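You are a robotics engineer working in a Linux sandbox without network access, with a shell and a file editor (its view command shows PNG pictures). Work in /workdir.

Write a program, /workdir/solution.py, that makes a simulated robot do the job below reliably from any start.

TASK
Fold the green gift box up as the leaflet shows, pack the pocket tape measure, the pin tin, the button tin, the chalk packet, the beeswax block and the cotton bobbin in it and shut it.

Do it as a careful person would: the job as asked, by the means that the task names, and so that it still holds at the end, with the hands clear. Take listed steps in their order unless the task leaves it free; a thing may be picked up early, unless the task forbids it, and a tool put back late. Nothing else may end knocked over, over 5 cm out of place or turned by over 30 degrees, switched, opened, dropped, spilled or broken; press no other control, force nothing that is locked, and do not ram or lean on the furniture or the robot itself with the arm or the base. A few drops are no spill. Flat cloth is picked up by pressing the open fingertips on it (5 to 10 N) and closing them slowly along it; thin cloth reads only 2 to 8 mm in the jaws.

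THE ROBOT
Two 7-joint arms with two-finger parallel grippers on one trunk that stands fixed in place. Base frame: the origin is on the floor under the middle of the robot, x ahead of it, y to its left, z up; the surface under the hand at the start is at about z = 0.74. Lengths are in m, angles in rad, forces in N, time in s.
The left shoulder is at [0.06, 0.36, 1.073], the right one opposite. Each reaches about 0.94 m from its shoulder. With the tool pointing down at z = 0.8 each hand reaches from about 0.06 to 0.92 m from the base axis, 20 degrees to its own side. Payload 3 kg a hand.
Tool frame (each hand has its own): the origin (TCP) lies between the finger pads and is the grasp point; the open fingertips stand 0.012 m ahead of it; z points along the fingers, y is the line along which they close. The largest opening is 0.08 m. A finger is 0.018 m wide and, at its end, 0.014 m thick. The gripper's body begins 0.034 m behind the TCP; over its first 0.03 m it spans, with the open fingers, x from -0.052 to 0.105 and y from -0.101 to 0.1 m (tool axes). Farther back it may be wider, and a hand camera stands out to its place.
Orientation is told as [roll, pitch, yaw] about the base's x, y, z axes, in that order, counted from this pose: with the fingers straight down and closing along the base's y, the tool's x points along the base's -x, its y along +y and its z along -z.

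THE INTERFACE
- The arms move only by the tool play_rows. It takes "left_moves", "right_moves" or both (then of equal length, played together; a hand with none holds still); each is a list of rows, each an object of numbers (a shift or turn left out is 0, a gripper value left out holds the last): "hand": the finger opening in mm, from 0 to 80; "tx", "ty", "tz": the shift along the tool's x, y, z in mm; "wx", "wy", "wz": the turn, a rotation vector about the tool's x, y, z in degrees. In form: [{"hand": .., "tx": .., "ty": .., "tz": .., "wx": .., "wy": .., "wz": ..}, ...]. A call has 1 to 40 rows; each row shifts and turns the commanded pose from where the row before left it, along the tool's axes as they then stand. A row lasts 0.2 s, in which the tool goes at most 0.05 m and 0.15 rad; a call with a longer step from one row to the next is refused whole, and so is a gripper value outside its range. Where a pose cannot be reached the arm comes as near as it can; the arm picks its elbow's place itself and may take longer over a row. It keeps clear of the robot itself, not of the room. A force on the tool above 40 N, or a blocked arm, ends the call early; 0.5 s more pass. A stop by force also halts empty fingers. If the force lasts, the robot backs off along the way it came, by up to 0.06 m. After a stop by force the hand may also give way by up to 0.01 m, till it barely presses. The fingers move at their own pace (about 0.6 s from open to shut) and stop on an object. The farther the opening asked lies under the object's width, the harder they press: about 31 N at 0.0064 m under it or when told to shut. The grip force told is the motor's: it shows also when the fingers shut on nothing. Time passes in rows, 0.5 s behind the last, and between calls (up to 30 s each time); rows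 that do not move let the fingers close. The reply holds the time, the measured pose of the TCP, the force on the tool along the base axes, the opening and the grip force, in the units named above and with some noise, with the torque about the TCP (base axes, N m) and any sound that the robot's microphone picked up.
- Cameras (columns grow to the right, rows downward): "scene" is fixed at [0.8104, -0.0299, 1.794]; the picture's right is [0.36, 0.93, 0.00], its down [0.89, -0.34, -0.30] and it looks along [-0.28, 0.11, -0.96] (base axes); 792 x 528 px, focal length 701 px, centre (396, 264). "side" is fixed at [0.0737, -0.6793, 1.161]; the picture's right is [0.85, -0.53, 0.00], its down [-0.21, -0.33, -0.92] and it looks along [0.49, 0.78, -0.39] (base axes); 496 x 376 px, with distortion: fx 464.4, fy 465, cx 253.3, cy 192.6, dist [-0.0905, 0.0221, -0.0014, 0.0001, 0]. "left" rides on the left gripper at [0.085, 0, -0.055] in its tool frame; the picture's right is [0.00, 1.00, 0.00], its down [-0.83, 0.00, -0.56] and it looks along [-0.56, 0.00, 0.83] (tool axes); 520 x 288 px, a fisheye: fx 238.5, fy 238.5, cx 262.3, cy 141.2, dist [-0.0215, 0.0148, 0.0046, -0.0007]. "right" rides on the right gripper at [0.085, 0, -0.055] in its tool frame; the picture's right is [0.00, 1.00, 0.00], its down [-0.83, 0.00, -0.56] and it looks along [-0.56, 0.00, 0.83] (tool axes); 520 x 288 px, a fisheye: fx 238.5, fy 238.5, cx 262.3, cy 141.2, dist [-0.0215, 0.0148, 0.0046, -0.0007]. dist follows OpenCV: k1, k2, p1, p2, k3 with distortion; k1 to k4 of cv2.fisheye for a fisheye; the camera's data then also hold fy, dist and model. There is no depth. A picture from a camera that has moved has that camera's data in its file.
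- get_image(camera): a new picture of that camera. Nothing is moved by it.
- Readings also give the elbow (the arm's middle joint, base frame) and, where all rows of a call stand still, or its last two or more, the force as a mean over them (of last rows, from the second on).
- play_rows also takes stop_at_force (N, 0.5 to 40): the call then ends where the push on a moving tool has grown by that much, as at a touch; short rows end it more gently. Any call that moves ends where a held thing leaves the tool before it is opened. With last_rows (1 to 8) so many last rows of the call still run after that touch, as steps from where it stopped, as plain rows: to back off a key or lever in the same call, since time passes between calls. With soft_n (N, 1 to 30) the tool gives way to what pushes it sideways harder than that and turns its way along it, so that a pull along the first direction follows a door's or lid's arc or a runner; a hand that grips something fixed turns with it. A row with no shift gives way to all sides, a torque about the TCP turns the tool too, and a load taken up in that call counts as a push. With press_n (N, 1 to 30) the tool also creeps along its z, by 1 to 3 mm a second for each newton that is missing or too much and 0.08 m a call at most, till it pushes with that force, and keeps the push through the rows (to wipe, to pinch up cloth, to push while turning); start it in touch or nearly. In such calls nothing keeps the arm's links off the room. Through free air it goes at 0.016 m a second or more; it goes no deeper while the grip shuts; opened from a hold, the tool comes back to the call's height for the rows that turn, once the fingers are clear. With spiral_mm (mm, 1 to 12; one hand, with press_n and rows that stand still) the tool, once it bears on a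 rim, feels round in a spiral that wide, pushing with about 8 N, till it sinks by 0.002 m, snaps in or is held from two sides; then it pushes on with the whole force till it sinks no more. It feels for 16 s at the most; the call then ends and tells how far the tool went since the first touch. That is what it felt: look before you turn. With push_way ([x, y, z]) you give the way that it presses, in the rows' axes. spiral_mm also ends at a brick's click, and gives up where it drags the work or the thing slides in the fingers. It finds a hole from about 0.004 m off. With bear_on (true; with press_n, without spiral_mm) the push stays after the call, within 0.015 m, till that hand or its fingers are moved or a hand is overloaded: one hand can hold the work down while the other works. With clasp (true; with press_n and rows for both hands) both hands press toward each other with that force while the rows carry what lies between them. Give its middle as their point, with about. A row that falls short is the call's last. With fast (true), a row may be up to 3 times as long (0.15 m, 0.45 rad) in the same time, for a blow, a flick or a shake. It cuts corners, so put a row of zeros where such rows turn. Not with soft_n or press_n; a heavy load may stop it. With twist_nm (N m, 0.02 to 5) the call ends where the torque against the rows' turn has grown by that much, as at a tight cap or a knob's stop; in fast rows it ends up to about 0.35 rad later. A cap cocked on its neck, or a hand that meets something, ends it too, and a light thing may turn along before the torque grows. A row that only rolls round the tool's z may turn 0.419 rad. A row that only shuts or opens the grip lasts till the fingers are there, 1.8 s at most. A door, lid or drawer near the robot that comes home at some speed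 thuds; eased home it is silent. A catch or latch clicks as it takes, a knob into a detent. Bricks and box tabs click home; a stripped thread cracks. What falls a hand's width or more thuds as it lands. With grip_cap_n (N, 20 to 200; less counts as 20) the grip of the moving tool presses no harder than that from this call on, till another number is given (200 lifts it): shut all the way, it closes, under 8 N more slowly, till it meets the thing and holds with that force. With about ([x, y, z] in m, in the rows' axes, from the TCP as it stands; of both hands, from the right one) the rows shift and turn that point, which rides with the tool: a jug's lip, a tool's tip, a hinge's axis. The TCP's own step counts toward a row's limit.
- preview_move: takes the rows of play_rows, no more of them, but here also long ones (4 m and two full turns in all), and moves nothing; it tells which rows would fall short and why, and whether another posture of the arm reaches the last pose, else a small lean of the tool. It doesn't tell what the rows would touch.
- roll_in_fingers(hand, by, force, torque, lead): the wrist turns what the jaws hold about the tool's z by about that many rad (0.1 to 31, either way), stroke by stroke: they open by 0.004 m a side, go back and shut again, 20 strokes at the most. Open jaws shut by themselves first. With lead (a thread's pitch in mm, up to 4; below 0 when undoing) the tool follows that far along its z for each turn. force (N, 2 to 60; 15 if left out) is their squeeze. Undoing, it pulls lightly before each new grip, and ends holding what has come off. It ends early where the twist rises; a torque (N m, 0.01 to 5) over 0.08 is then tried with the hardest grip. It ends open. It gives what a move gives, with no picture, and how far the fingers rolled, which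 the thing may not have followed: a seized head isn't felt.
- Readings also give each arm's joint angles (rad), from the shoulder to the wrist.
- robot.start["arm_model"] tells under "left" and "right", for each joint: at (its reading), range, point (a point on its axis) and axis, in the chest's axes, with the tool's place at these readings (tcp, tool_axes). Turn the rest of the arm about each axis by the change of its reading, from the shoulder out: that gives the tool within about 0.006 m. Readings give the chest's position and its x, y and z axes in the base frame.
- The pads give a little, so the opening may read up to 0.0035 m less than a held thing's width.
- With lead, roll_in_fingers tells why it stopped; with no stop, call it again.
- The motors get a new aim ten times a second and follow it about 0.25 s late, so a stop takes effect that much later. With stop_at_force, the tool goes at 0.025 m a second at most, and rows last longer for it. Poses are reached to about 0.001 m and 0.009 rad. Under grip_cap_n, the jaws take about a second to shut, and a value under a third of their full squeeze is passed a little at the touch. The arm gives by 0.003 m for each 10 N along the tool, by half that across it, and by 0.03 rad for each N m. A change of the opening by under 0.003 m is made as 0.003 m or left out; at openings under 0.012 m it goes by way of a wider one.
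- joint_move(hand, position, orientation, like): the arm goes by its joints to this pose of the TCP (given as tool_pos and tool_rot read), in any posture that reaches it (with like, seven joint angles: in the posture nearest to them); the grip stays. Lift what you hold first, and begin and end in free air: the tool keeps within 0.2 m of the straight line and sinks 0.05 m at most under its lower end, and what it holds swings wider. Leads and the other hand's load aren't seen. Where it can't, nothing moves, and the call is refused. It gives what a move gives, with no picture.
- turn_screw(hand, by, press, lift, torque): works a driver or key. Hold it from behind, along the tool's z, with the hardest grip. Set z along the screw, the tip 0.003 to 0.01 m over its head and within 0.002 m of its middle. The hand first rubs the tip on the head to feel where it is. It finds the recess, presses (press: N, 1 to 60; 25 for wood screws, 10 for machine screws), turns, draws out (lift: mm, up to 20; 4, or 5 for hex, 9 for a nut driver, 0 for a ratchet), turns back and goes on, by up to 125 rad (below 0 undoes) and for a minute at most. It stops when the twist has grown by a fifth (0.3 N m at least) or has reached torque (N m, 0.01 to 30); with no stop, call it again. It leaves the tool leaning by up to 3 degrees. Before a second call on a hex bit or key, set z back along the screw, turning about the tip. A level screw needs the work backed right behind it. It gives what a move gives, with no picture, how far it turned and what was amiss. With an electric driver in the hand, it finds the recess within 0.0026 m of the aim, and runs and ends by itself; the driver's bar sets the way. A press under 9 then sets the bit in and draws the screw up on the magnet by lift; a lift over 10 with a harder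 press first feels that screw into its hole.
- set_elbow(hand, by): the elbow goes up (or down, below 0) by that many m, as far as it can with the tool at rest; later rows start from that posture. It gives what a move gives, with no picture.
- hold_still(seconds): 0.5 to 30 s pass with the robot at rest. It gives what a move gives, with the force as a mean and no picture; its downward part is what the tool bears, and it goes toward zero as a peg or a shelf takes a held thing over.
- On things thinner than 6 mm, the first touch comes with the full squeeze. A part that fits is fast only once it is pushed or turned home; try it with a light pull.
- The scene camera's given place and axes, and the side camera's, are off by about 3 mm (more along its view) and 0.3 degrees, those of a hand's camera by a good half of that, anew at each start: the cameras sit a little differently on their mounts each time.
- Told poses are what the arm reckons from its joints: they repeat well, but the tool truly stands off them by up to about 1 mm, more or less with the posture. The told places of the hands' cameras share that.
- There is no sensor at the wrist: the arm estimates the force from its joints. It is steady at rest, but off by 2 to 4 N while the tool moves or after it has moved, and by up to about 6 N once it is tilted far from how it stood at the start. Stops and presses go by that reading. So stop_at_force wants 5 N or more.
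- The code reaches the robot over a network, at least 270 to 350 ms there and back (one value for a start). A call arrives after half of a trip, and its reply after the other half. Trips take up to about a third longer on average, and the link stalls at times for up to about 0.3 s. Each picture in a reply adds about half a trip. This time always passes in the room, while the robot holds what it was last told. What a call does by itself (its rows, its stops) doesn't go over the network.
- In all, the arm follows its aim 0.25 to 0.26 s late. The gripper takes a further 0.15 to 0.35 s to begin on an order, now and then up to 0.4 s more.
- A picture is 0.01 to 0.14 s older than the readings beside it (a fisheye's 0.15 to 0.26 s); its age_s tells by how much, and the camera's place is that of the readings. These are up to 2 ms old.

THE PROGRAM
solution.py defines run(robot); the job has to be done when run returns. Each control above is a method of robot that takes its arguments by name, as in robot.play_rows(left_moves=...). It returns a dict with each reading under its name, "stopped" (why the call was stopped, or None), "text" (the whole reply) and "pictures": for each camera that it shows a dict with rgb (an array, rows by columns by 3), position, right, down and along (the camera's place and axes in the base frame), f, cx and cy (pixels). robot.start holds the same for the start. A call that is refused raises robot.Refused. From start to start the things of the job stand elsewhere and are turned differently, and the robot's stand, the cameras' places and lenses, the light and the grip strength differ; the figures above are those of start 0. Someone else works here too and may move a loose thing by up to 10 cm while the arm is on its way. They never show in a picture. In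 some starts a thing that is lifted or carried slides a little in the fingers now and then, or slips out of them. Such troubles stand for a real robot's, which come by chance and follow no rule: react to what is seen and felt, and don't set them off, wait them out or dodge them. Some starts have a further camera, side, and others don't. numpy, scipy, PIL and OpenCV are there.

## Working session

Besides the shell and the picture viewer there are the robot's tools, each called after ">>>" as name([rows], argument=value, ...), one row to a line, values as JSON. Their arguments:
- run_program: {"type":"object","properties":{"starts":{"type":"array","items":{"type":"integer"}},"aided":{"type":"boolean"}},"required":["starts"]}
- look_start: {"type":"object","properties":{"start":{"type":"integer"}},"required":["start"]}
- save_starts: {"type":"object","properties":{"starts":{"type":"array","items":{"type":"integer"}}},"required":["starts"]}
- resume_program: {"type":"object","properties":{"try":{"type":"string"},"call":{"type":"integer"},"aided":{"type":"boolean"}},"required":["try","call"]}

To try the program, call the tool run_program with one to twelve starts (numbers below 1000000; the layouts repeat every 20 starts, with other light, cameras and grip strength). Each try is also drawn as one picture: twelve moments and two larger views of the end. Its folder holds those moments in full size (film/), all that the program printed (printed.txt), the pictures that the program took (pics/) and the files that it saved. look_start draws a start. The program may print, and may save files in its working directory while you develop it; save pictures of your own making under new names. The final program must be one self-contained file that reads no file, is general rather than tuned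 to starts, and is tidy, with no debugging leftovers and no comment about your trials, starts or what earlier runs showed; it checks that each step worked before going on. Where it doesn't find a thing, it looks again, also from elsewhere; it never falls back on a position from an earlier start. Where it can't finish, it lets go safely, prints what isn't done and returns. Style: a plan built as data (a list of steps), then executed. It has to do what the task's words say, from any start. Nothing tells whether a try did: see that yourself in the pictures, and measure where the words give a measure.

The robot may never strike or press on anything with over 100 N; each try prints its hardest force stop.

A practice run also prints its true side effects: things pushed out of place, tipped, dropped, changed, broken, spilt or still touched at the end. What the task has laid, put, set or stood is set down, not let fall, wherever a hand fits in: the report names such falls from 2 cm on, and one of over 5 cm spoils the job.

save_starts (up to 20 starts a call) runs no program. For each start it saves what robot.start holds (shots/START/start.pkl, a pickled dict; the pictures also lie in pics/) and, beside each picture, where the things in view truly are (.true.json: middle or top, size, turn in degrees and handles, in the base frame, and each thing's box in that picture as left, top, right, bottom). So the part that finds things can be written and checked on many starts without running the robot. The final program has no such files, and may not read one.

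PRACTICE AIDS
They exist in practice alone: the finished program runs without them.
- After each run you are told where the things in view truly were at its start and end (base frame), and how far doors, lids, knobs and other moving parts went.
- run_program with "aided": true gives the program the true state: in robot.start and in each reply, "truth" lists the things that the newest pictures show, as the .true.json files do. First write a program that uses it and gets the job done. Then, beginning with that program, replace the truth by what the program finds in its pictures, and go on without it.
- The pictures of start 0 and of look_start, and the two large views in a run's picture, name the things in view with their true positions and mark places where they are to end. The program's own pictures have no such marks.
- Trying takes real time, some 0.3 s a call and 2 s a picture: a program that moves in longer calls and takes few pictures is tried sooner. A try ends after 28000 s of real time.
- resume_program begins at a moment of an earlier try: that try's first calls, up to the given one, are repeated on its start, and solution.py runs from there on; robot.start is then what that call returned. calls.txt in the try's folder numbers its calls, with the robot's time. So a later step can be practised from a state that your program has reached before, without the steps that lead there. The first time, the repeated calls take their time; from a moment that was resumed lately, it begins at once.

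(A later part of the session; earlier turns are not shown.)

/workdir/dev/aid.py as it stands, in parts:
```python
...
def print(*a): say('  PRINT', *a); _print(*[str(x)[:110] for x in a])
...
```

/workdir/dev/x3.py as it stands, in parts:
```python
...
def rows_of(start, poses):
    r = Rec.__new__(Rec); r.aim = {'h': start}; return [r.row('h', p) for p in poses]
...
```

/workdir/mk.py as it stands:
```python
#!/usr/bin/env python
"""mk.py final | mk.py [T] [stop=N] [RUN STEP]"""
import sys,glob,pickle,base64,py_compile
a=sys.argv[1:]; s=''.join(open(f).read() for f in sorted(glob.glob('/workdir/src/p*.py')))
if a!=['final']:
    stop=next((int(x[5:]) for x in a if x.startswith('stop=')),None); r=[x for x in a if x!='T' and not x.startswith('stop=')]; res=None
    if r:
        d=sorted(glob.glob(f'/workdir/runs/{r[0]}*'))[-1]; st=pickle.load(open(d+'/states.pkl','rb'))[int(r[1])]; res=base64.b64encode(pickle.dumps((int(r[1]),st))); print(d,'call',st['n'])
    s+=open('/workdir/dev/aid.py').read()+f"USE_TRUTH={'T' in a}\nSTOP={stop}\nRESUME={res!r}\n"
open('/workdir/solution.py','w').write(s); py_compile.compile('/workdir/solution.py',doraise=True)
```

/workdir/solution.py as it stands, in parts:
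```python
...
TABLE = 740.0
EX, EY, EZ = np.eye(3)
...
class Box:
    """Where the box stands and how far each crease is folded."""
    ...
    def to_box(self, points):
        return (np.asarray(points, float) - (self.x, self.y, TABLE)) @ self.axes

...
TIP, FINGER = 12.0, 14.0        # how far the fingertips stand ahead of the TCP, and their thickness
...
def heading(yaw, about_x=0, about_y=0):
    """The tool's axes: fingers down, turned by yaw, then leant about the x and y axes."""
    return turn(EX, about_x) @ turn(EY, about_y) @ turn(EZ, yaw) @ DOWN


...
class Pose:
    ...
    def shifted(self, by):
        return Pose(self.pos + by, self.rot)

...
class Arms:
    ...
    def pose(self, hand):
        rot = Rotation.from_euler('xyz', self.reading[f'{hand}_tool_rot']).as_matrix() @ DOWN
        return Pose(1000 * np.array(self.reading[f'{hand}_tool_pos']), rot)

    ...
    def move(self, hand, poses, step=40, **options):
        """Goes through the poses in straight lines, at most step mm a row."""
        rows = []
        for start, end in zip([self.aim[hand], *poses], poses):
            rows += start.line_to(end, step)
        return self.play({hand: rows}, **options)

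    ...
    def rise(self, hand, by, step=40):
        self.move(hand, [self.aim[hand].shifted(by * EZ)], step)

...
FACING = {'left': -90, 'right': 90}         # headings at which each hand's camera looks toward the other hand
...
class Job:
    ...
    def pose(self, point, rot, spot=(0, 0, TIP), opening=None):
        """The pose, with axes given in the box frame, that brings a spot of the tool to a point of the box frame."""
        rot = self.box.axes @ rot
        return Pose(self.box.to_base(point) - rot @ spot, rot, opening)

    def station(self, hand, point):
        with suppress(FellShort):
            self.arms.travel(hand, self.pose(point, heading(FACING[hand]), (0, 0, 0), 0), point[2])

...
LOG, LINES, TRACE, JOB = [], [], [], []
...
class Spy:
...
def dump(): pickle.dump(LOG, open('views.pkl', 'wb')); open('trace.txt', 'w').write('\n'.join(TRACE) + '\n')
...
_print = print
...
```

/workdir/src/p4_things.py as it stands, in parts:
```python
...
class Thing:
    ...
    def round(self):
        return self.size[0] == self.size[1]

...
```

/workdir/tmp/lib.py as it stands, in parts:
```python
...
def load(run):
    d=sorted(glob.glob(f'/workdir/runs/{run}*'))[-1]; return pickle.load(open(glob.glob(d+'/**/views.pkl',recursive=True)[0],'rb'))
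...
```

>>> run_program(starts=[0,1,2,3,4,5], aided=true)

```text
start 0: the program ran to its end; ended at 96 s after 87 calls; force stops 0; side effects: none; picture: runs/082_start0/film.png
truly, at the start (base frame, m): green gift box middle [0.57, 0.203, 0.741], turned -6.0 degrees; pocket tape measure middle [0.345, -0.193, 0.749], turned 38.0 degrees; green gift box inside top [0.57, 0.205, 0.743], turned -6.0 degrees; pin tin middle [0.495, -0.131, 0.748], turned -56.0 degrees; button tin middle [0.384, 0.005, 0.749], turned 121.0 degrees; chalk packet middle [0.639, -0.226, 0.748], turned -10.0 degrees; beeswax block middle [0.595, -0.056, 0.749], turned 3.0 degrees; cotton bobbin middle [0.477, -0.017, 0.749], turned 29.0 degrees; green gift box front wall middle [0.56, 0.097, 0.741], turned to -0.0 degrees (shut 90.0, open 0.0); green gift box left front ear middle [0.444, 0.108, 0.741], turned to -0.0 degrees (shut 90.0, open 0.0); green gift box left side middle [0.454, 0.215, 0.741], turned to 0.0 degrees (shut 90.0, open 0.0); green gift box wall top middle [0.557, 0.069, 0.741], turned to -0.0 degrees (shut 90.0, open 0.0); green gift box inner wall middle [0.554, 0.041, 0.741], turned to -0.0 degrees (shut 90.0, open 0.0); green gift box back wall middle [0.58, 0.31, 0.741], turned to -0.0 degrees (shut 90.0, open 0.0); green gift box left back ear middle [0.464, 0.32, 0.741], turned to 0.0 degrees (shut 90.0, open 0.0); green gift box right front ear middle [0.676, 0.085, 0.741], turned to -0.0 degrees (shut 90.0, open 0.0)
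truly, at the end (base frame, m): green gift box middle [0.57, 0.203, 0.741], turned -6.0 degrees; pocket tape measure middle [0.345, -0.193, 0.749], turned 38.0 degrees; green gift box inside top [0.57, 0.205, 0.743], turned -6.0 degrees; pin tin middle [0.495, -0.131, 0.748], turned -56.0 degrees; button tin middle [0.384, 0.005, 0.749], turned 121.0 degrees; chalk packet middle [0.639, -0.226, 0.748], turned -10.0 degrees; beeswax block middle [0.595, -0.056, 0.749], turned 3.0 degrees; cotton bobbin middle [0.477, -0.017, 0.749], turned 29.0 degrees; green gift box left back ear middle [0.464, 0.32, 0.741], turned to 0.0 degrees (shut 90.0, open 0.0); green gift box left lid wing middle [0.484, 0.424, 0.741], turned to 0.0 degrees (shut 90.0, open 0.0); green gift box left side middle [0.454, 0.215, 0.741], turned to 0.0 degrees (shut 90.0, open 0.0); green gift box back wall middle [0.58, 0.31, 0.741], turned to -0.0 degrees (shut 90.0, open 0.0); green gift box lid middle [0.59, 0.411, 0.741], turned to 0.0 degrees (shut 90.0, open 0.0); green gift box left front ear middle [0.444, 0.108, 0.741], turned to -0.0 degrees (shut 90.0, open 0.0); green gift box lid flap middle [0.599, 0.507, 0.741], turned to 0.0 degrees (shut 90.0, open 0.0); green gift box right back ear middle [0.696, 0.298, 0.741], turned to 0.0 degrees (shut 90.0, open 0.0)
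truly, parts that move: green gift box front wall turns from 90 (shut) to 0 (open) degrees: -0 at the start, -0 to -0 on the way, -0 at the end; green gift box left front ear turns from 90 (shut) to 0 (open) degrees: -0 at the start, -0 to -0 on the way, -0 at the end; green gift box left side turns from 90 (shut) to 0 (open) degrees: 0 at the start, 0 to 0 on the way, 0 at the end; green gift box wall top turns from 90 (shut) to 0 (open) degrees: -0 at the start, -0 to -0 on the way, -0 at the end; green gift box inner wall turns from 90 (shut) to 0 (open) degrees: -0 at the start, -0 to -0 on the way, -0 at the end; green gift box back wall turns from 90 (shut) to 0 (open) degrees: -0 at the start, -0 to -0 on the way, -0 at the end; green gift box left back ear turns from 90 (shut) to 0 (open) degrees: 0 at the start, 0 to 0 on the way, 0 at the end; green gift box right front ear turns from 90 (shut) to 0 (open) degrees: -0 at the start, -0 to -0 on the way, -0 at the end

start 1: the program ran to its end; ended at 79 s after 67 calls; force stops 0; side effects: none; picture: runs/082_start1/film.png
truly, at the start (base frame, m): green gift box middle [0.545, 0.175, 0.741], turned 32.0 degrees; pocket tape measure middle [0.443, -0.095, 0.749], turned -76.0 degrees; green gift box inside top [0.544, 0.176, 0.743], turned 32.0 degrees; pin tin middle [0.418, -0.321, 0.748], turned 5.0 degrees; button tin middle [0.366, 0.009, 0.749], turned -155.0 degrees; chalk packet middle [0.59, -0.114, 0.748], turned -116.0 degrees; beeswax block middle [0.694, -0.125, 0.749], turned -108.0 degrees; cotton bobbin middle [0.486, -0.265, 0.749], turned 166.0 degrees; green gift box back wall middle [0.488, 0.265, 0.741], turned to -0.0 degrees (shut 90.0, open 0.0); green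 gift box left side middle [0.446, 0.112, 0.741], turned to 0.0 degrees (shut 90.0, open 0.0); green gift box left back ear middle [0.39, 0.202, 0.741], turned to 0.0 degrees (shut 90.0, open 0.0); green gift box front wall middle [0.602, 0.085, 0.741], turned to -0.0 degrees (shut 90.0, open 0.0); green gift box right side middle [0.643, 0.237, 0.741], turned to 0.0 degrees (shut 90.0, open 0.0); green gift box left front ear middle [0.504, 0.022, 0.741], turned to -0.0 degrees (shut 90.0, open 0.0); green gift box right back ear middle [0.586, 0.327, 0.741], turned to 0.0 degrees (shut 90.0, open 0.0); green gift box wall top middle [0.617, 0.061, 0.741], turned to -0.0 degrees (shut 90.0, open 0.0)
truly, at the end (base frame, m): green gift box middle [0.545, 0.175, 0.741], turned 32.0 degrees; pocket tape measure middle [0.443, -0.095, 0.749], turned -76.0 degrees; green gift box inside top [0.544, 0.176, 0.743], turned 32.0 degrees; pin tin middle [0.418, -0.321, 0.748], turned 5.0 degrees; button tin middle [0.366, 0.009, 0.749], turned -155.0 degrees; chalk packet middle [0.59, -0.114, 0.748], turned -116.0 degrees; beeswax block middle [0.694, -0.125, 0.749], turned -108.0 degrees; cotton bobbin middle [0.486, -0.265, 0.749], turned 166.0 degrees; green gift box right lid wing middle [0.521, 0.41, 0.741], turned to 0.0 degrees (shut 90.0, open 0.0); green gift box lid flap middle [0.381, 0.432, 0.741], turned to 0.0 degrees (shut 90.0, open 0.0); green gift box left lid wing middle [0.342, 0.296, 0.741], turned to 0.0 degrees (shut 90.0, open 0.0); green gift box lid middle [0.433, 0.351, 0.741], turned to 0.0 degrees (shut 90.0, open 0.0); green gift box right back ear middle [0.586, 0.327, 0.741], turned to 0.0 degrees (shut 90.0, open 0.0); green gift box left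 back ear middle [0.39, 0.202, 0.741], turned to 0.0 degrees (shut 90.0, open 0.0); green gift box back wall middle [0.488, 0.265, 0.741], turned to -0.0 degrees (shut 90.0, open 0.0); green gift box left side middle [0.446, 0.112, 0.741], turned to 0.0 degrees (shut 90.0, open 0.0)
truly, parts that move: green gift box back wall turns from 90 (shut) to 0 (open) degrees: -0 at the start, -0 to -0 on the way, -0 at the end; green gift box left side turns from 90 (shut) to 0 (open) degrees: 0 at the start, 0 to 0 on the way, 0 at the end; green gift box left back ear turns from 90 (shut) to 0 (open) degrees: 0 at the start, 0 to 0 on the way, 0 at the end; green gift box front wall turns from 90 (shut) to 0 (open) degrees: -0 at the start, -0 to -0 on the way, -0 at the end; green gift box right side turns from 90 (shut) to 0 (open) degrees: 0 at the start, 0 to 0 on the way, 0 at the end; green gift box left front ear turns from 90 (shut) to 0 (open) degrees: -0 at the start, -0 to -0 on the way, -0 at the end; green gift box right back ear turns from 90 (shut) to 0 (open) degrees: 0 at the start, 0 to 0 on the way, 0 at the end; green gift box wall top turns from 90 (shut) to 0 (open) degrees: -0 at the start, -0 to -0 on the way, -0 at the end

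start 2: the program ran to its end; ended at 96 s after 85 calls; force stops 0; side effects: none; picture: runs/082_start2/film.png
truly, at the start (base frame, m): green gift box middle [0.576, 0.108, 0.741], turned 1.0 degrees; pocket tape measure middle [0.693, -0.276, 0.749], turned 45.0 degrees; green gift box inside top [0.576, 0.11, 0.743], turned 1.0 degrees; pin tin middle [0.445, -0.156, 0.748], turned 139.0 degrees; button tin middle [0.591, -0.237, 0.749], turned -126.0 degrees; chalk packet middle [0.522, -0.208, 0.748], turned -87.0 degrees; beeswax block middle [0.703, -0.094, 0.749], turned -169.0 degrees; cotton bobbin middle [0.497, -0.316, 0.749], turned -149.0 degrees; green gift box back wall middle [0.575, 0.215, 0.741], turned to -0.0 degrees (shut 90.0, open 0.0); green gift box right side middle [0.693, 0.109, 0.741], turned to 0.0 degrees (shut 90.0, open 0.0); green gift box right back ear middle [0.692, 0.216, 0.741], turned to 0.0 degrees (shut 90.0, open 0.0); green gift box left side middle [0.46, 0.107, 0.741], turned to 0.0 degrees (shut 90.0, open 0.0); green gift box left back ear middle [0.459, 0.213, 0.741], turned to 0.0 degrees (shut 90.0, open 0.0); leaflet middle [0.844, 0.187, 0.873], turned -79.0 degrees; green gift box front wall middle [0.578, 0.001, 0.741], turned to -0.0 degrees (shut 90.0, open 0.0); green gift box lid middle [0.574, 0.316, 0.741], turned to 0.0 degrees (shut 90.0, open 0.0)
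truly, at the end (base frame, m): green gift box middle [0.576, 0.108, 0.741], turned 1.0 degrees; pocket tape measure middle [0.693, -0.276, 0.749], turned 45.0 degrees; green gift box inside top [0.576, 0.11, 0.743], turned 1.0 degrees; pin tin middle [0.445, -0.156, 0.748], turned 139.0 degrees; button tin middle [0.591, -0.237, 0.749], turned -126.0 degrees; chalk packet middle [0.522, -0.208, 0.748], turned -87.0 degrees; beeswax block middle [0.703, -0.094, 0.749], turned -169.0 degrees; cotton bobbin middle [0.497, -0.316, 0.749], turned -149.0 degrees; green gift box left lid wing middle [0.468, 0.319, 0.741], turned to 0.0 degrees (shut 90.0, open 0.0); green gift box lid flap middle [0.573, 0.413, 0.741], turned to 0.0 degrees (shut 90.0, open 0.0); green gift box lid middle [0.574, 0.316, 0.741], turned to 0.0 degrees (shut 90.0, open 0.0); green gift box left back ear middle [0.459, 0.213, 0.741], turned to 0.0 degrees (shut 90.0, open 0.0); green gift box left side middle [0.46, 0.107, 0.741], turned to 0.0 degrees (shut 90.0, open 0.0); green gift box back wall middle [0.575, 0.215, 0.741], turned to -0.0 degrees (shut 90.0, open 0.0); green gift box right lid wing middle [0.681, 0.321, 0.741], turned to 0.0 degrees (shut 90.0, open 0.0); green gift box left front ear middle [0.461, 0.0, 0.741], turned to -0.0 degrees (shut 90.0, open 0.0)
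truly, parts that move: green gift box back wall turns from 90 (shut) to 0 (open) degrees: -0 at the start, -0 to -0 on the way, -0 at the end; green gift box right side turns from 90 (shut) to 0 (open) degrees: 0 at the start, 0 to 0 on the way, 0 at the end; green gift box right back ear turns from 90 (shut) to 0 (open) degrees: 0 at the start, 0 to 0 on the way, 0 at the end; green gift box left side turns from 90 (shut) to 0 (open) degrees: 0 at the start, 0 to 0 on the way, 0 at the end; green gift box left back ear turns from 90 (shut) to 0 (open) degrees: 0 at the start, 0 to 0 on the way, 0 at the end; green gift box front wall turns from 90 (shut) to 0 (open) degrees: -0 at the start, -0 to -0 on the way, -0 at the end; green gift box lid turns from 90 (shut) to 0 (open) degrees: 0 at the start, 0 to 0 on the way, 0 at the end; green gift box lid flap turns from 90 (shut) to 0 (open) degrees: 0 at the start, 0 to 0 on the way, 0 at the end

start 3: the program ran to its end; ended at 106 s after 91 calls; force stops 0; side effects: none; picture: runs/082_start3/film.png
truly, at the start (base frame, m): green gift box middle [0.625, 0.158, 0.741], turned 13.0 degrees; pocket tape measure middle [0.491, -0.087, 0.749], turned -138.0 degrees; green gift box inside top [0.625, 0.16, 0.743], turned 13.0 degrees; pin tin middle [0.487, -0.184, 0.748], turned 106.0 degrees; button tin middle [0.834, -0.129, 0.749], turned -76.0 degrees; chalk packet middle [0.72, -0.155, 0.748], turned 31.0 degrees; beeswax block middle [0.637, -0.157, 0.749], turned 89.0 degrees; cotton bobbin middle [0.629, -0.264, 0.749], turned 112.0 degrees; green gift box right side middle [0.739, 0.184, 0.741], turned to 0.0 degrees (shut 90.0, open 0.0); green gift box back wall middle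 [0.602, 0.263, 0.741], turned to -0.0 degrees (shut 90.0, open 0.0); green gift box right back ear middle [0.716, 0.287, 0.741], turned to 0.0 degrees (shut 90.0, open 0.0); green gift box front wall middle [0.648, 0.054, 0.741], turned to -0.0 degrees (shut 90.0, open 0.0); green gift box right front ear middle [0.762, 0.079, 0.741], turned to -0.0 degrees (shut 90.0, open 0.0); green gift box wall top middle [0.655, 0.026, 0.741], turned to -0.0 degrees (shut 90.0, open 0.0); green gift box left side middle [0.511, 0.133, 0.741], turned to 0.0 degrees (shut 90.0, open 0.0); leaflet middle [0.911, 0.253, 0.873], turned -83.0 degrees
truly, at the end (base frame, m): green gift box middle [0.625, 0.158, 0.741], turned 13.0 degrees; pocket tape measure middle [0.491, -0.087, 0.749], turned -138.0 degrees; green gift box inside top [0.625, 0.16, 0.743], turned 13.0 degrees; pin tin middle [0.487, -0.184, 0.748], turned 106.0 degrees; button tin middle [0.834, -0.129, 0.749], turned -76.0 degrees; chalk packet middle [0.72, -0.155, 0.748], turned 31.0 degrees; beeswax block middle [0.637, -0.157, 0.749], turned 89.0 degrees; cotton bobbin middle [0.629, -0.264, 0.749], turned 112.0 degrees; green gift box left lid wing middle [0.475, 0.342, 0.741], turned to 0.0 degrees (shut 90.0, open 0.0); green gift box lid middle [0.58, 0.362, 0.741], turned to 0.0 degrees (shut 90.0, open 0.0); green gift box lid flap middle [0.559, 0.456, 0.741], turned to 0.0 degrees (shut 90.0, open 0.0); green gift box back wall middle [0.602, 0.263, 0.741], turned to -0.0 degrees (shut 90.0, open 0.0); green gift box left back ear middle [0.488, 0.237, 0.741], turned to 0.0 degrees (shut 90.0, open 0.0); green gift box right lid wing middle [0.683, 0.388, 0.741], turned to 0.0 degrees (shut 90.0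, open 0.0); green gift box right back ear middle [0.716, 0.287, 0.741], turned to 0.0 degrees (shut 90.0, open 0.0); green gift box left side middle [0.511, 0.133, 0.741], turned to 0.0 degrees (shut 90.0, open 0.0)
truly, parts that move: green gift box right side turns from 90 (shut) to 0 (open) degrees: 0 at the start, 0 to 0 on the way, 0 at the end; green gift box back wall turns from 90 (shut) to 0 (open) degrees: -0 at the start, -0 to -0 on the way, -0 at the end; green gift box right back ear turns from 90 (shut) to 0 (open) degrees: 0 at the start, 0 to 0 on the way, 0 at the end; green gift box front wall turns from 90 (shut) to 0 (open) degrees: -0 at the start, -0 to -0 on the way, -0 at the end; green gift box right front ear turns from 90 (shut) to 0 (open) degrees: -0 at the start, -0 to -0 on the way, -0 at the end; green gift box wall top turns from 90 (shut) to 0 (open) degrees: -0 at the start, -0 to -0 on the way, -0 at the end; green gift box left side turns from 90 (shut) to 0 (open) degrees: 0 at the start, 0 to 0 on the way, 0 at the end; green gift box lid flap turns from 90 (shut) to 0 (open) degrees: 0 at the start, 0 to 0 on the way, 0 at the end

start 4: the program ran to its end; ended at 79 s after 69 calls; force stops 0; side effects: none; picture: runs/082_start4/film.png
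truly, at the start (base frame, m): green gift box middle [0.505, 0.113, 0.741], turned -20.0 degrees; pocket tape measure middle [0.377, -0.201, 0.749], turned -119.0 degrees; green gift box inside top [0.505, 0.114, 0.743], turned -20.0 degrees; pin tin middle [0.681, -0.375, 0.748], turned -20.0 degrees; button tin middle [0.495, -0.259, 0.749], turned -167.0 degrees; chalk packet middle [0.603, -0.255, 0.748], turned -126.0 degrees; beeswax block middle [0.451, -0.399, 0.749], turned 111.0 degrees; cotton bobbin middle [0.535, -0.14, 0.749], turned 131.0 degrees; green gift box front wall middle [0.468, 0.012, 0.741], turned to -0.0 degrees (shut 90.0, open 0.0); green gift box wall top middle [0.459, -0.014, 0.741], turned to -0.0 degrees (shut 90.0, open 0.0); green gift box inner wall middle [0.449, -0.041, 0.741], turned to -0.0 degrees (shut 90.0, open 0.0); green gift box right front ear middle [0.577, -0.028, 0.741], turned to -0.0 degrees (shut 90.0, open 0.0); green gift box left front ear middle [0.359, 0.052, 0.741], turned to -0.0 degrees (shut 90.0, open 0.0); green gift box right side middle [0.614, 0.073, 0.741], turned to 0.0 degrees (shut 90.0, open 0.0); green gift box left side middle [0.395, 0.153, 0.741], turned to 0.0 degrees (shut 90.0, open 0.0); green gift box back wall middle [0.541, 0.213, 0.741], turned to -0.0 degrees (shut 90.0, open 0.0)
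truly, at the end (base frame, m): green gift box middle [0.505, 0.113, 0.741], turned -20.0 degrees; pocket tape measure middle [0.377, -0.201, 0.749], turned -119.0 degrees; green gift box inside top [0.505, 0.114, 0.743], turned -20.0 degrees; pin tin middle [0.681, -0.375, 0.748], turned -20.0 degrees; button tin middle [0.495, -0.259, 0.749], turned -167.0 degrees; chalk packet middle [0.603, -0.255, 0.748], turned -126.0 degrees; beeswax block middle [0.451, -0.399, 0.749], turned 111.0 degrees; cotton bobbin middle [0.535, -0.14, 0.749], turned 131.0 degrees; green gift box lid flap middle [0.609, 0.399, 0.741], turned to 0.0 degrees (shut 90.0, open 0.0); green gift box left lid wing middle [0.477, 0.348, 0.741], turned to 0.0 degrees (shut 90.0, open 0.0); green gift box lid middle [0.576, 0.308, 0.741], turned to 0.0 degrees (shut 90.0, open 0.0); green gift box left back ear middle [0.432, 0.252, 0.741], turned to 0.0 degrees (shut 90.0, open 0.0); green gift box right lid wing middle [0.677, 0.275, 0.741], turned to 0.0 degrees (shut 90.0, open 0.0); green gift box left side middle [0.395, 0.153, 0.741], turned to 0.0 degrees (shut 90.0, open 0.0); green gift box back wall middle [0.541, 0.213, 0.741], turned to -0.0 degrees (shut 90.0, open 0.0); green gift box left front ear middle [0.359, 0.052, 0.741], turned to -0.0 degrees (shut 90.0, open 0.0)
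truly, parts that move: green gift box front wall turns from 90 (shut) to 0 (open) degrees: -0 at the start, -0 to -0 on the way, -0 at the end; green gift box wall top turns from 90 (shut) to 0 (open) degrees: -0 at the start, -0 to -0 on the way, -0 at the end; green gift box inner wall turns from 90 (shut) to 0 (open) degrees: -0 at the start, -0 to -0 on the way, -0 at the end; green gift box right front ear turns from 90 (shut) to 0 (open) degrees: -0 at the start, -0 to -0 on the way, -0 at the end; green gift box left front ear turns from 90 (shut) to 0 (open) degrees: -0 at the start, -0 to -0 on the way, -0 at the end; green gift box right side turns from 90 (shut) to 0 (open) degrees: 0 at the start, 0 to 0 on the way, 0 at the end; green gift box left side turns from 90 (shut) to 0 (open) degrees: 0 at the start, 0 to 0 on the way, 0 at the end; green gift box back wall turns from 90 (shut) to 0 (open) degrees: -0 at the start, -0 to -0 on the way, -0 at the end

start 5: the program ran to its end; ended at 96 s after 93 calls; force stops 0; side effects: none; picture: runs/082_start5/film.png
truly, at the start (base frame, m): green gift box middle [0.588, 0.19, 0.741], turned -24.0 degrees; pocket tape measure middle [0.598, -0.141, 0.749], turned -120.0 degrees; green gift box inside top [0.589, 0.192, 0.743], turned -24.0 degrees; pin tin middle [0.531, -0.336, 0.748], turned 17.0 degrees; button tin middle [0.805, -0.175, 0.749], turned -117.0 degrees; chalk packet middle [0.804, -0.089, 0.748], turned -71.0 degrees; beeswax block middle [0.726, 0.011, 0.749], turned -131.0 degrees; cotton bobbin middle [0.64, -0.227, 0.749], turned -21.0 degrees; green gift box left front ear middle [0.437, 0.14, 0.741], turned to -0.0 degrees (shut 90.0, open 0.0);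 green gift box left side middle [0.482, 0.238, 0.741], turned to 0.0 degrees (shut 90.0, open 0.0); green gift box front wall middle [0.544, 0.093, 0.741], turned to -0.0 degrees (shut 90.0, open 0.0); green gift box wall top middle [0.532, 0.067, 0.741], turned to -0.0 degrees (shut 90.0, open 0.0); green gift box inner wall middle [0.521, 0.042, 0.741], turned to -0.0 degrees (shut 90.0, open 0.0); green gift box left back ear middle [0.526, 0.335, 0.741], turned to 0.0 degrees (shut 90.0, open 0.0); green gift box back wall middle [0.632, 0.288, 0.741], turned to -0.0 degrees (shut 90.0, open 0.0); green gift box right front ear middle [0.65, 0.044, 0.741], turned to -0.0 degrees (shut 90.0, open 0.0)
truly, at the end (base frame, m): green gift box middle [0.588, 0.19, 0.741], turned -24.0 degrees; pocket tape measure middle [0.598, -0.141, 0.749], turned -120.0 degrees; green gift box inside top [0.589, 0.192, 0.743], turned -24.0 degrees; pin tin middle [0.531, -0.336, 0.748], turned 17.0 degrees; button tin middle [0.805, -0.175, 0.749], turned -117.0 degrees; chalk packet middle [0.804, -0.089, 0.748], turned -71.0 degrees; beeswax block middle [0.726, 0.011, 0.749], turned -131.0 degrees; cotton bobbin middle [0.64, -0.227, 0.749], turned -21.0 degrees; green gift box left lid wing middle [0.578, 0.427, 0.741], turned to 0.0 degrees (shut 90.0, open 0.0); green gift box left back ear middle [0.526, 0.335, 0.741], turned to 0.0 degrees (shut 90.0, open 0.0); green gift box lid middle [0.674, 0.38, 0.741], turned to 0.0 degrees (shut 90.0, open 0.0); green gift box back wall middle [0.632, 0.288, 0.741], turned to -0.0 degrees (shut 90.0, open 0.0); green gift box lid flap middle [0.714, 0.468, 0.741], turned to 0.0 degrees (shut 90.0, open 0.0); green gift box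 left front ear middle [0.437, 0.14, 0.741], turned to -0.0 degrees (shut 90.0, open 0.0); green gift box left side middle [0.482, 0.238, 0.741], turned to 0.0 degrees (shut 90.0, open 0.0); green gift box right lid wing middle [0.772, 0.339, 0.741], turned to 0.0 degrees (shut 90.0, open 0.0)
truly, parts that move: green gift box left front ear turns from 90 (shut) to 0 (open) degrees: -0 at the start, -0 to -0 on the way, -0 at the end; green gift box left side turns from 90 (shut) to 0 (open) degrees: 0 at the start, 0 to 0 on the way, 0 at the end; green gift box front wall turns from 90 (shut) to 0 (open) degrees: -0 at the start, -0 to -0 on the way, -0 at the end; green gift box wall top turns from 90 (shut) to 0 (open) degrees: -0 at the start, -0 to -0 on the way, -0 at the end; green gift box inner wall turns from 90 (shut) to 0 (open) degrees: -0 at the start, -0 to -0 on the way, -0 at the end; green gift box left back ear turns from 90 (shut) to 0 (open) degrees: 0 at the start, 0 to 0 on the way, 0 at the end; green gift box back wall turns from 90 (shut) to 0 (open) degrees: -0 at the start, -0 to -0 on the way, -0 at the end; green gift box right front ear turns from 90 (shut) to 0 (open) degrees: -0 at the start, -0 to -0 on the way, -0 at the end
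```

```bash
cd /workdir; for s in 0 1 2 3 4 5; do cut -c1-170 runs/082_start$s/log.txt | grep -v '^  !' ; grep -c '^  !' runs/082_start$s/log.txt; done | sed 's/ok30/ok/' | awk '{printf "%s%s", $0, ($NF=="ok" ? "; " : "\n")}'; grep -h '^  !' runs/082_start*/log.txt | cut -c1-200 | head -30
```

```text
420 70 0
start far ok; start near fails at 10: 1 rows, first [-160.0, -59.0, 180.0] lean 18 MEET 0.008
stand far ok; stand near ok; ear far ok; ear near ok; front fails at 20: 4 rows, first [0.0, -80.0, 190.0] lean 0 MEET 0.061
back ear far ok; back ear near fails at 0: 5 rows, first [-108.0, 135.0, 139.0] lean 16 joint 4 at its end (1 is at th 0.011
far wing ok; flap ok; near wing by L fails at 0: 28 rows, first [-119.0, 266.0, 140.0] lean 15 joint 4 at its end (1 is at th 0.018
near wing by L, hold +20 fails at 0: 25 rows, first [-119.0, 266.0, 140.0] lean 15 joint 4 at its end (1 is at th 0.018
far wing, hold 0,150,18 ok; near wing, hold 0,150,18 fails at 0: 20 rows, first [-119.0, 266.0, 140.0] lean 15 joint 4 at its end (1 is at th 0.018
flap ok; near wing by R fails at 0: 1 rows, first [-124.0, 196.0, 150.0] lean 12 MEET 0.011
0
430 280 -6
start far fails at 20: 1 rows, first [160.0, -59.0, 180.0] lean 18 MEET 0.013
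start near ok; stand far ok; stand near ok; ear far ok; ear near ok; front ok; back ear far ok; back ear near fails at 0: 6 rows, first [-108.0, 135.0, 139.0] lean 16 joint 4 at its end (1 is at th 0.016
TROUBLE the right hand falls short of its pose
TROUBLE the right hand falls short of its pose
TROUBLE the right hand falls short of its pose
near wing by R fails at 0: 7 rows, first [-130.0, 134.0, 144.0] lean 7 MEET 0.022
8
464 166 8
start far fails at 10: 1 rows, first [149.0, -55.0, 11.0] lean 0 MEET 0.01
start near fails at 20: 1 rows, first [-160.0, -59.0, 180.0] lean 18 MEET 0.031
stand far ok; stand near ok; ear far ok; ear near ok; front fails at 20: 4 rows, first [0.0, -80.0, 190.0] lean 0 MEET 0.064
back ear far ok; back ear near fails at 0: 6 rows, first [-108.0, 135.0, 139.0] lean 16 joint 4 at its end (1 is at th 0.021
far wing fails at 20: 1 rows, first [137.0, 250.0, 11.0] lean 0 MEET 0.008
flap ok; near wing by L fails at 0: 25 rows, first [-151.0, 254.0, 130.0] lean 18 joint 4 at its end (1 is at th 0.03
near wing by L, hold +20 fails at 0: 25 rows, first [-151.0, 254.0, 130.0] lean 18 joint 4 at its end (1 is at th 0.03
far wing, hold 0,150,18 ok; near wing, hold 0,150,18 fails at 0: 10 rows, first [-151.0, 254.0, 130.0] lean 18 joint 4 at its end (1 is at th 0.03
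flap ok; near wing by R fails at 0: 1 rows, first [-124.0, 196.0, 150.0] lean 12 MEET 0.004
0
500 100 0
start far ok; start near fails at 10: 1 rows, first [-149.0, -55.0, 11.0] lean 0 MEET 0.005
stand far ok; stand near ok; ear far ok; ear near ok; front ok; back ear far ok; back ear near ok; far wing fails at 0: 1 rows, first [136.0, 250.0, 11.0] lean 0 MEET 0.01
flap fails at 30: 1 rows, first [39.0, 326.0, 40.0] lean 18 MEET 0.009
near wing by L fails at 0: 3 rows, first [-149.0, 250.0, 17.0] lean 0 joint 4 at its end (1 is at th 0.019
near wing by L, hold +20 fails at 0: 3 rows, first [-149.0, 250.0, 17.0] lean 0 joint 4 at its end (1 is at th 0.019
far wing, hold 0,150,18 ok; near wing, hold 0,150,18 ok; flap ok; near wing by R fails at 0: 6 rows, first [-151.0, 196.0, 130.0] lean 12 MEET 0.004
0
520 230 -10
start far fails at 20: 1 rows, first [162.0, -55.0, 17.0] lean 0 MEET 0.012
start near fails at 30: 5 rows, first [-136.0, -77.0, 138.0] lean 15 MEET 0.014
stand far ok; stand near ok; ear far ok; ear near ok; front fails at 20: 3 rows, first [0.0, -80.0, 190.0] lean 0 MEET 0.072
back ear far ok; back ear near ok; TROUBLE the right hand falls short of its pose
TROUBLE the right hand falls short of its pose
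TROUBLE the right hand falls short of its pose
near wing by R fails at 0: 5 rows, first [-148.0, 162.0, 135.0] lean 9 the arm is stretched 0.014
6
570 100 0
start far ok; start near fails at 20: 2 rows, first [-160.0, -55.0, 11.0] lean 0 MEET 0.006
stand far ok; stand near ok; ear far ok; ear near ok; front ok; back ear far ok; back ear near ok; far wing fails at 0: 1 rows, first [136.0, 250.0, 11.0] lean 0 MEET 0.008
flap ok; near wing by L ok; TROUBLE the right hand falls short of its pose
far wing, hold 0,150,18 ok; near wing, hold 0,150,18 ok; flap ok; near wing by R fails at 0: 4 rows, first [-73.0, 196.0, 34.0] lean 12 MEET 0.006
3
  ! 20  right hand out of reach, approached as far as the arm can: row 10 (row 10: the arm is stretched; short by 0.027 m and 0.052 rad)
  ! 21  right hand out of reach, approached as far as the arm can: row 1 (row 1: the arm is stretched; short by 0.036 m and 0.017 rad)
  ! 24  right hand out of reach, approached as far as the arm can: row 2 (row 2: the arm is stretched; short by 0.036 m and 0.07 rad)
  ! 25  right hand out of reach, approached as far as the arm can: row 1 (row 1: the arm is stretched; short by 0.03 m and 0.017 rad)
  ! 28  right hand out of reach, approached as far as the arm can: row 2 (row 2: the arm is stretched; short by 0.026 m and 0.07 rad)
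  ! 29  right hand out of reach, approached as far as the arm can: row 2 (row 2: the arm is stretched; short by 0.011 m and 0.0 rad)
  ! 31  right hand out of reach, approached as far as the arm can: row 2 (row 2: the arm is stretched; short by 0.011 m and 0.0 rad)
  ! 34  right hand out of reach, approached as far as the arm can: row 5 (row 5: the arm would meet the other arm; short by 0.035 m and 0.052 rad)
  ! 20  right hand out of reach, approached as far as the arm can: row 10 (row 10: the arm is stretched; short by 0.032 m and 0.07 rad)
  ! 21  right hand out of reach, approached as far as the arm can: row 1 (row 1: the arm is stretched; short by 0.03 m and 0.017 rad)
  ! 24  right hand out of reach, approached as far as the arm can: row 2 (row 2: the arm is stretched; short by 0.038 m and 0.07 rad)
  ! 25  right hand out of reach, approached as far as the arm can: row 1 (row 1: the arm is stretched; short by 0.03 m and 0.017 rad)
  ! 28  right hand out of reach, approached as far as the arm can: row 2 (row 2: the arm is stretched; short by 0.028 m and 0.07 rad)
  ! 29  right hand out of reach, approached as far as the arm can: row 2 (row 2: the arm is stretched; short by 0.04 m and 0.035 rad)
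  ! 25  right hand out of reach, approached as far as the arm can: row 6 (row 6: the arm is stretched; short by 0.026 m and 0.0 rad)
  ! 26  right hand out of reach, approached as far as the arm can: row 3 (row 3: the arm is stretched; short by 0.01 m and 0.0 rad)
  ! 29  right hand out of reach, approached as far as the arm can: row 3 (row 3: the arm is stretched; short by 0.035 m and 0.0 rad)
```

```bash
cd /workdir; python - <<'E'
import json,glob,numpy as np
for s in range(20):
    T={}
    for f in glob.glob(f'shots/{s}/**/*.true.json',recursive=True):
        d=json.load(open(f)); d=d if isinstance(d,list) else d.get('things',d)
        for t in d: T[t['name']]=t
    b=T['green gift box']; l=T.get('leaflet')
    th=[T[n]['centre'] for n in ('pocket tape measure','pin tin','button tin','chalk packet','beeswax block','cotton bobbin') if n in T]
    print(s,np.round(np.array(b['centre'][:2])*1000),b['yaw'],l and (np.round(np.array(l['centre'][:2])*1000),l['yaw'],l['size']),' things ymax',[(round(t[0]*1000),round(t[1]*1000)) for t in sorted(th,key=lambda t:-t[1])[:3]])
E
python - <<'E'
import pickle,glob,numpy as np
for d in sorted(glob.glob('/workdir/runs/078*')):
    st=pickle.load(open(d+'/states.pkl','rb'))[1]; e=st['edge']; l=st['leaflet']
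    print(d[-3:],'edge',len(e),e[:,0].min().round() if len(e) else None,np.median(e[:,0]).round(),e[:,0].max().round(),'leaflet',len(l),l.min(0).round() if len(l) else None,l.max(0).round() if len(l) else None)
E
```

```text
0 [570. 203.] -6.0 None  things ymax [(384, 5), (477, -17), (595, -56)]
1 [545. 175.] 32.0 None  things ymax [(366, 9), (443, -95), (590, -114)]
2 [576. 108.] 1.0 (array([844., 187.]), -79.0, [0.42, 0.193, 0.265])  things ymax [(703, -94), (445, -156), (522, -208)]
3 [625. 158.] 13.0 (array([911., 253.]), -83.0, [0.42, 0.193, 0.265])  things ymax [(491, -87), (834, -129), (720, -155)]
4 [505. 113.] -20.0 None  things ymax [(535, -140), (377, -201), (603, -255)]
5 [588. 190.] -24.0 None  things ymax [(726, 11), (804, -89), (598, -141)]
6 [466.  37.] 12.0 (array([759., 191.]), -79.0, [0.42, 0.193, 0.265])  things ymax [(304, -157), (502, -253), (600, -256)]
7 [569.  38.] 1.0 None  things ymax [(772, -104), (756, -197), (643, -215)]
8 [390. 113.] 7.0 None  things ymax [(568, -111), (475, -134), (318, -180)]
9 [563. 165.] 25.0 None  things ymax [(457, -47), (691, -119), (612, -179)]
10 [541. 230.] -50.0 None  things ymax [(648, 33), (603, -43), (407, -94)]
11 [501.  95.] 2.0 None  things ymax [(666, -98), (452, -161), (530, -190)]
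12 [486. 119.] 23.0 (array([898.,  53.]), -75.0, [0.42, 0.193, 0.265])  things ymax [(700, -93), (543, -194), (332, -248)]
13 [602. 271.] 30.0 None  things ymax [(719, 41), (561, -7), (819, -48)]
14 [477. 194.] 17.0 None  things ymax [(490, -76), (372, -80), (579, -101)]
15 [637. 104.] 8.0 (array([905., 130.]), -84.0, [0.42, 0.193, 0.265])  things ymax [(651, -173), (505, -202), (714, -271)]
16 [509. 208.] 19.0 (array([771., 280.]), -83.0, [0.42, 0.193, 0.265])  things ymax [(350, -23), (524, -93), (349, -130)]
17 [465. 271.] -9.0 None  things ymax [(721, 155), (597, 62), (683, 24)]
18 [569. 183.] 12.0 None  things ymax [(439, -10), (589, -87), (516, -93)]
19 [464. 167.] 8.0 None  things ymax [(624, -60), (433, -128), (726, -172)]
100 edge 307 173.0 284.0 287.0 leaflet 466 [791. -90.] [1096.  315.]
101 edge 289 167.0 284.0 287.0 leaflet 375 [ 796. -145.] [1096.  360.]
102 edge 300 224.0 335.0 338.0 leaflet 493 [ 767. -150.] [1097.  335.]
104 edge 360 161.0 332.0 335.0 leaflet 352 [ 798. -300.] [1068.  275.]
106 edge 324 209.0 236.0 239.0 leaflet 310 [ 687. -100.] [1097.  415.]
108 edge 260 200.0 233.0 236.0 leaflet 374 [ 756. -300.] [1076.  295.]
110 edge 273 167.0 335.0 338.0 leaflet 262 [833. -35.] [1068.  335.]
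113 edge 341 227.0 428.0 437.0 leaflet 327 [908. 130.] [1098.  520.]
115 edge 347 224.0 332.0 338.0 leaflet 372 [ 826. -200.] [1096.  355.]
116 edge 310 203.0 284.0 287.0 leaflet 292 [696. -90.] [1091.  380.]
117 edge 399 191.0 329.0 335.0 leaflet 402 [823.  35.] [1093.  455.]
119 edge 346 188.0 314.0 335.0 leaflet 392 [849. -65.] [1039.  370.]
```

```bash
cd /workdir; cat > dev/x5.py <<'E'
def run(robot):
    global TABLE
    job = Job(Spy(robot)); JOB.append(job); arms = job.arms
    arms.rise('left', 200); TABLE = 765.0
    def margin(hand, pose, way, top=60):
        way = job.box.axes @ way; out = job.box.axes @ EY * -np.sign(FACING[hand])
        ms = list(range(-20, top + 1, 5))
        t = robot.preview_move(**{hand + '_moves': rows_of(arms.aim[hand], [replace(pose.shifted(90 * out - 30 * way), opening=0)] + [pose.shifted(m * way) for m in ms])})['text']
        f = re.search(r'short: row (\d+)[\d, ]* \(row \d+: ([^;]*);', t)
        return '+' if not f else f"{([-99] + ms)[int(f[1]) - 1]}{'' if 'meet' in f[2] else '?'}"
    for place, s in (((464, 166, 8), 1), ((500, 100, 0), -1)):
        job.box = Box(*place); job.station('right', (s * 100, -200, 100)); job.station('left', (0, 50, 150))
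        for y, lean in ((50, 18), (58, 18), (58, 24)):
            arms.move('left', [job.pose((0, y, 0), heading(-90, -lean), (9, 0, TIP), 80)])
            o = []
            for l0 in (0, 5):
                p = job.pose((s * 135, -55, 0), heading(90, l0), (0, FINGER * s, TIP), 0)
                o.append((l0, job.box.to_box(p.pos).round().tolist(), margin('right', p, -s * EX), margin('right', p, EY), margin('right', p, EZ)))
            p = job.pose((s * 116, -55, 42), heading(90, 18), (0, FINGER * s, TIP), 0)
            _print(place, y, lean, o, 'end', margin('right', p, -s * EX), margin('right', p, EY), margin('right', p, EZ))
    dump()
E
./mk.py T; cat dev/x3.py dev/x5.py >> solution.py
```

```text
(no output)
```

>>> resume_program(try="078_start104", call=22)

```text
start 104: the program ran to its end; ended at 88 s after 65 calls; force stops 0; side effects: none; picture: runs/083_start104/film.png
truly, at the start (base frame, m): green gift box middle [0.505, 0.113, 0.741], turned -20.0 degrees; pocket tape measure middle [0.377, -0.201, 0.749], turned -119.0 degrees; green gift box inside top [0.505, 0.114, 0.743], turned -20.0 degrees; pin tin middle [0.681, -0.375, 0.748], turned -20.0 degrees; button tin middle [0.495, -0.259, 0.749], turned -167.0 degrees; chalk packet middle [0.603, -0.255, 0.748], turned -126.0 degrees; beeswax block middle [0.451, -0.399, 0.749], turned 111.0 degrees; cotton bobbin middle [0.535, -0.14, 0.749], turned 131.0 degrees; green gift box left front ear middle [0.359, 0.052, 0.741], turned to -0.0 degrees (shut 90.0, open 0.0); green gift box front wall middle [0.468, 0.012, 0.741], turned to -0.0 degrees (shut 90.0, open 0.0); green gift box wall top middle [0.459, -0.014, 0.741], turned to -0.0 degrees (shut 90.0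, open 0.0); green gift box left side middle [0.395, 0.153, 0.741], turned to 0.0 degrees (shut 90.0, open 0.0); green gift box inner wall middle [0.449, -0.041, 0.741], turned to -0.0 degrees (shut 90.0, open 0.0); green gift box right front ear middle [0.577, -0.028, 0.741], turned to -0.0 degrees (shut 90.0, open 0.0); green gift box left back ear middle [0.432, 0.252, 0.741], turned to 0.0 degrees (shut 90.0, open 0.0); green gift box back wall middle [0.541, 0.213, 0.741], turned to -0.0 degrees (shut 90.0, open 0.0)
truly, at the end (base frame, m): green gift box middle [0.505, 0.113, 0.742], turned -20.0 degrees; pocket tape measure middle [0.377, -0.201, 0.749], turned -119.0 degrees; green gift box inside top [0.506, 0.114, 0.743], turned -20.0 degrees; pin tin middle [0.681, -0.375, 0.748], turned -20.0 degrees; button tin middle [0.495, -0.259, 0.749], turned -167.0 degrees; chalk packet middle [0.603, -0.255, 0.748], turned -126.0 degrees; beeswax block middle [0.451, -0.399, 0.749], turned 111.0 degrees; cotton bobbin middle [0.535, -0.14, 0.749], turned 131.0 degrees; green gift box back wall middle [0.542, 0.213, 0.742], turned to 0.0 degrees (shut 90.0, open 0.0); green gift box left side middle [0.395, 0.153, 0.742], turned to 0.0 degrees (shut 90.0, open 0.0); green gift box left back ear middle [0.432, 0.252, 0.742], turned to 0.0 degrees (shut 90.0, open 0.0); green gift box right side middle [0.615, 0.073, 0.742], turned to 0.0 degrees (shut 90.0, open 0.0); green gift box inner wall middle [0.449, -0.04, 0.742], turned to -0.0 degrees (shut 90.0, open 0.0); green gift box front wall middle [0.468, 0.012, 0.742], turned to 0.0 degrees (shut 90.0, open 0.0); green gift box right back ear middle [0.651, 0.173, 0.742], turned to 0.0 degrees (shut 90.0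, open 0.0); green gift box wall top middle [0.459, -0.014, 0.742], turned to -0.0 degrees (shut 90.0, open 0.0)
truly, parts that move: green gift box left front ear turns from 90 (shut) to 0 (open) degrees: -0 at the start, -0 to -0 on the way, 0 at the end; green gift box front wall turns from 90 (shut) to 0 (open) degrees: -0 at the start, -0 to -0 on the way, 0 at the end; green gift box wall top turns from 90 (shut) to 0 (open) degrees: -0 at the start, -0 to -0 on the way, -0 at the end; green gift box left side turns from 90 (shut) to 0 (open) degrees: 0 at the start, 0 to 0 on the way, 0 at the end; green gift box inner wall turns from 90 (shut) to 0 (open) degrees: -0 at the start, -0 to -0 on the way, -0 at the end; green gift box right front ear turns from 90 (shut) to 0 (open) degrees: -0 at the start, -0 to -0 on the way, 0 at the end; green gift box left back ear turns from 90 (shut) to 0 (open) degrees: 0 at the start, 0 to 0 on the way, 0 at the end; green gift box back wall turns from 90 (shut) to 0 (open) degrees: -0 at the start, -0 to -0 on the way, 0 at the end
(464, 166, 8) 50 18 [(0, [149.0, -55.0, 12.0], '-5', '0', '-10'), (5, [149.0, -56.0, 12.0], '+', '20', '+')] end + 60 +
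(464, 166, 8) 58 18 [(0, [149.0, -55.0, 12.0], '+', '5', '+'), (5, [149.0, -56.0, 12.0], '+', '25', '+')] end + + +
(464, 166, 8) 58 24 [(0, [149.0, -55.0, 12.0], '+', '25', '+'), (5, [149.0, -56.0, 12.0], '+', '45', '+')] end + + +
(500, 100, 0) 50 18 [(0, [-149.0, -55.0, 12.0], '10', '20', '60'), (5, [-149.0, -56.0, 12.0], '45', '45', '+')] end + 55 +
(500, 100, 0) 58 18 [(0, [-149.0, -55.0, 12.0], '25', '35', '+'), (5, [-149.0, -56.0, 12.0], '+', '55', '+')] end + 60 +
(500, 100, 0) 58 24 [(0, [-149.0, -55.0, 12.0], '+', '+', '+'), (5, [-149.0, -56.0, 12.0], '+', '+', '+')] end + + +
```

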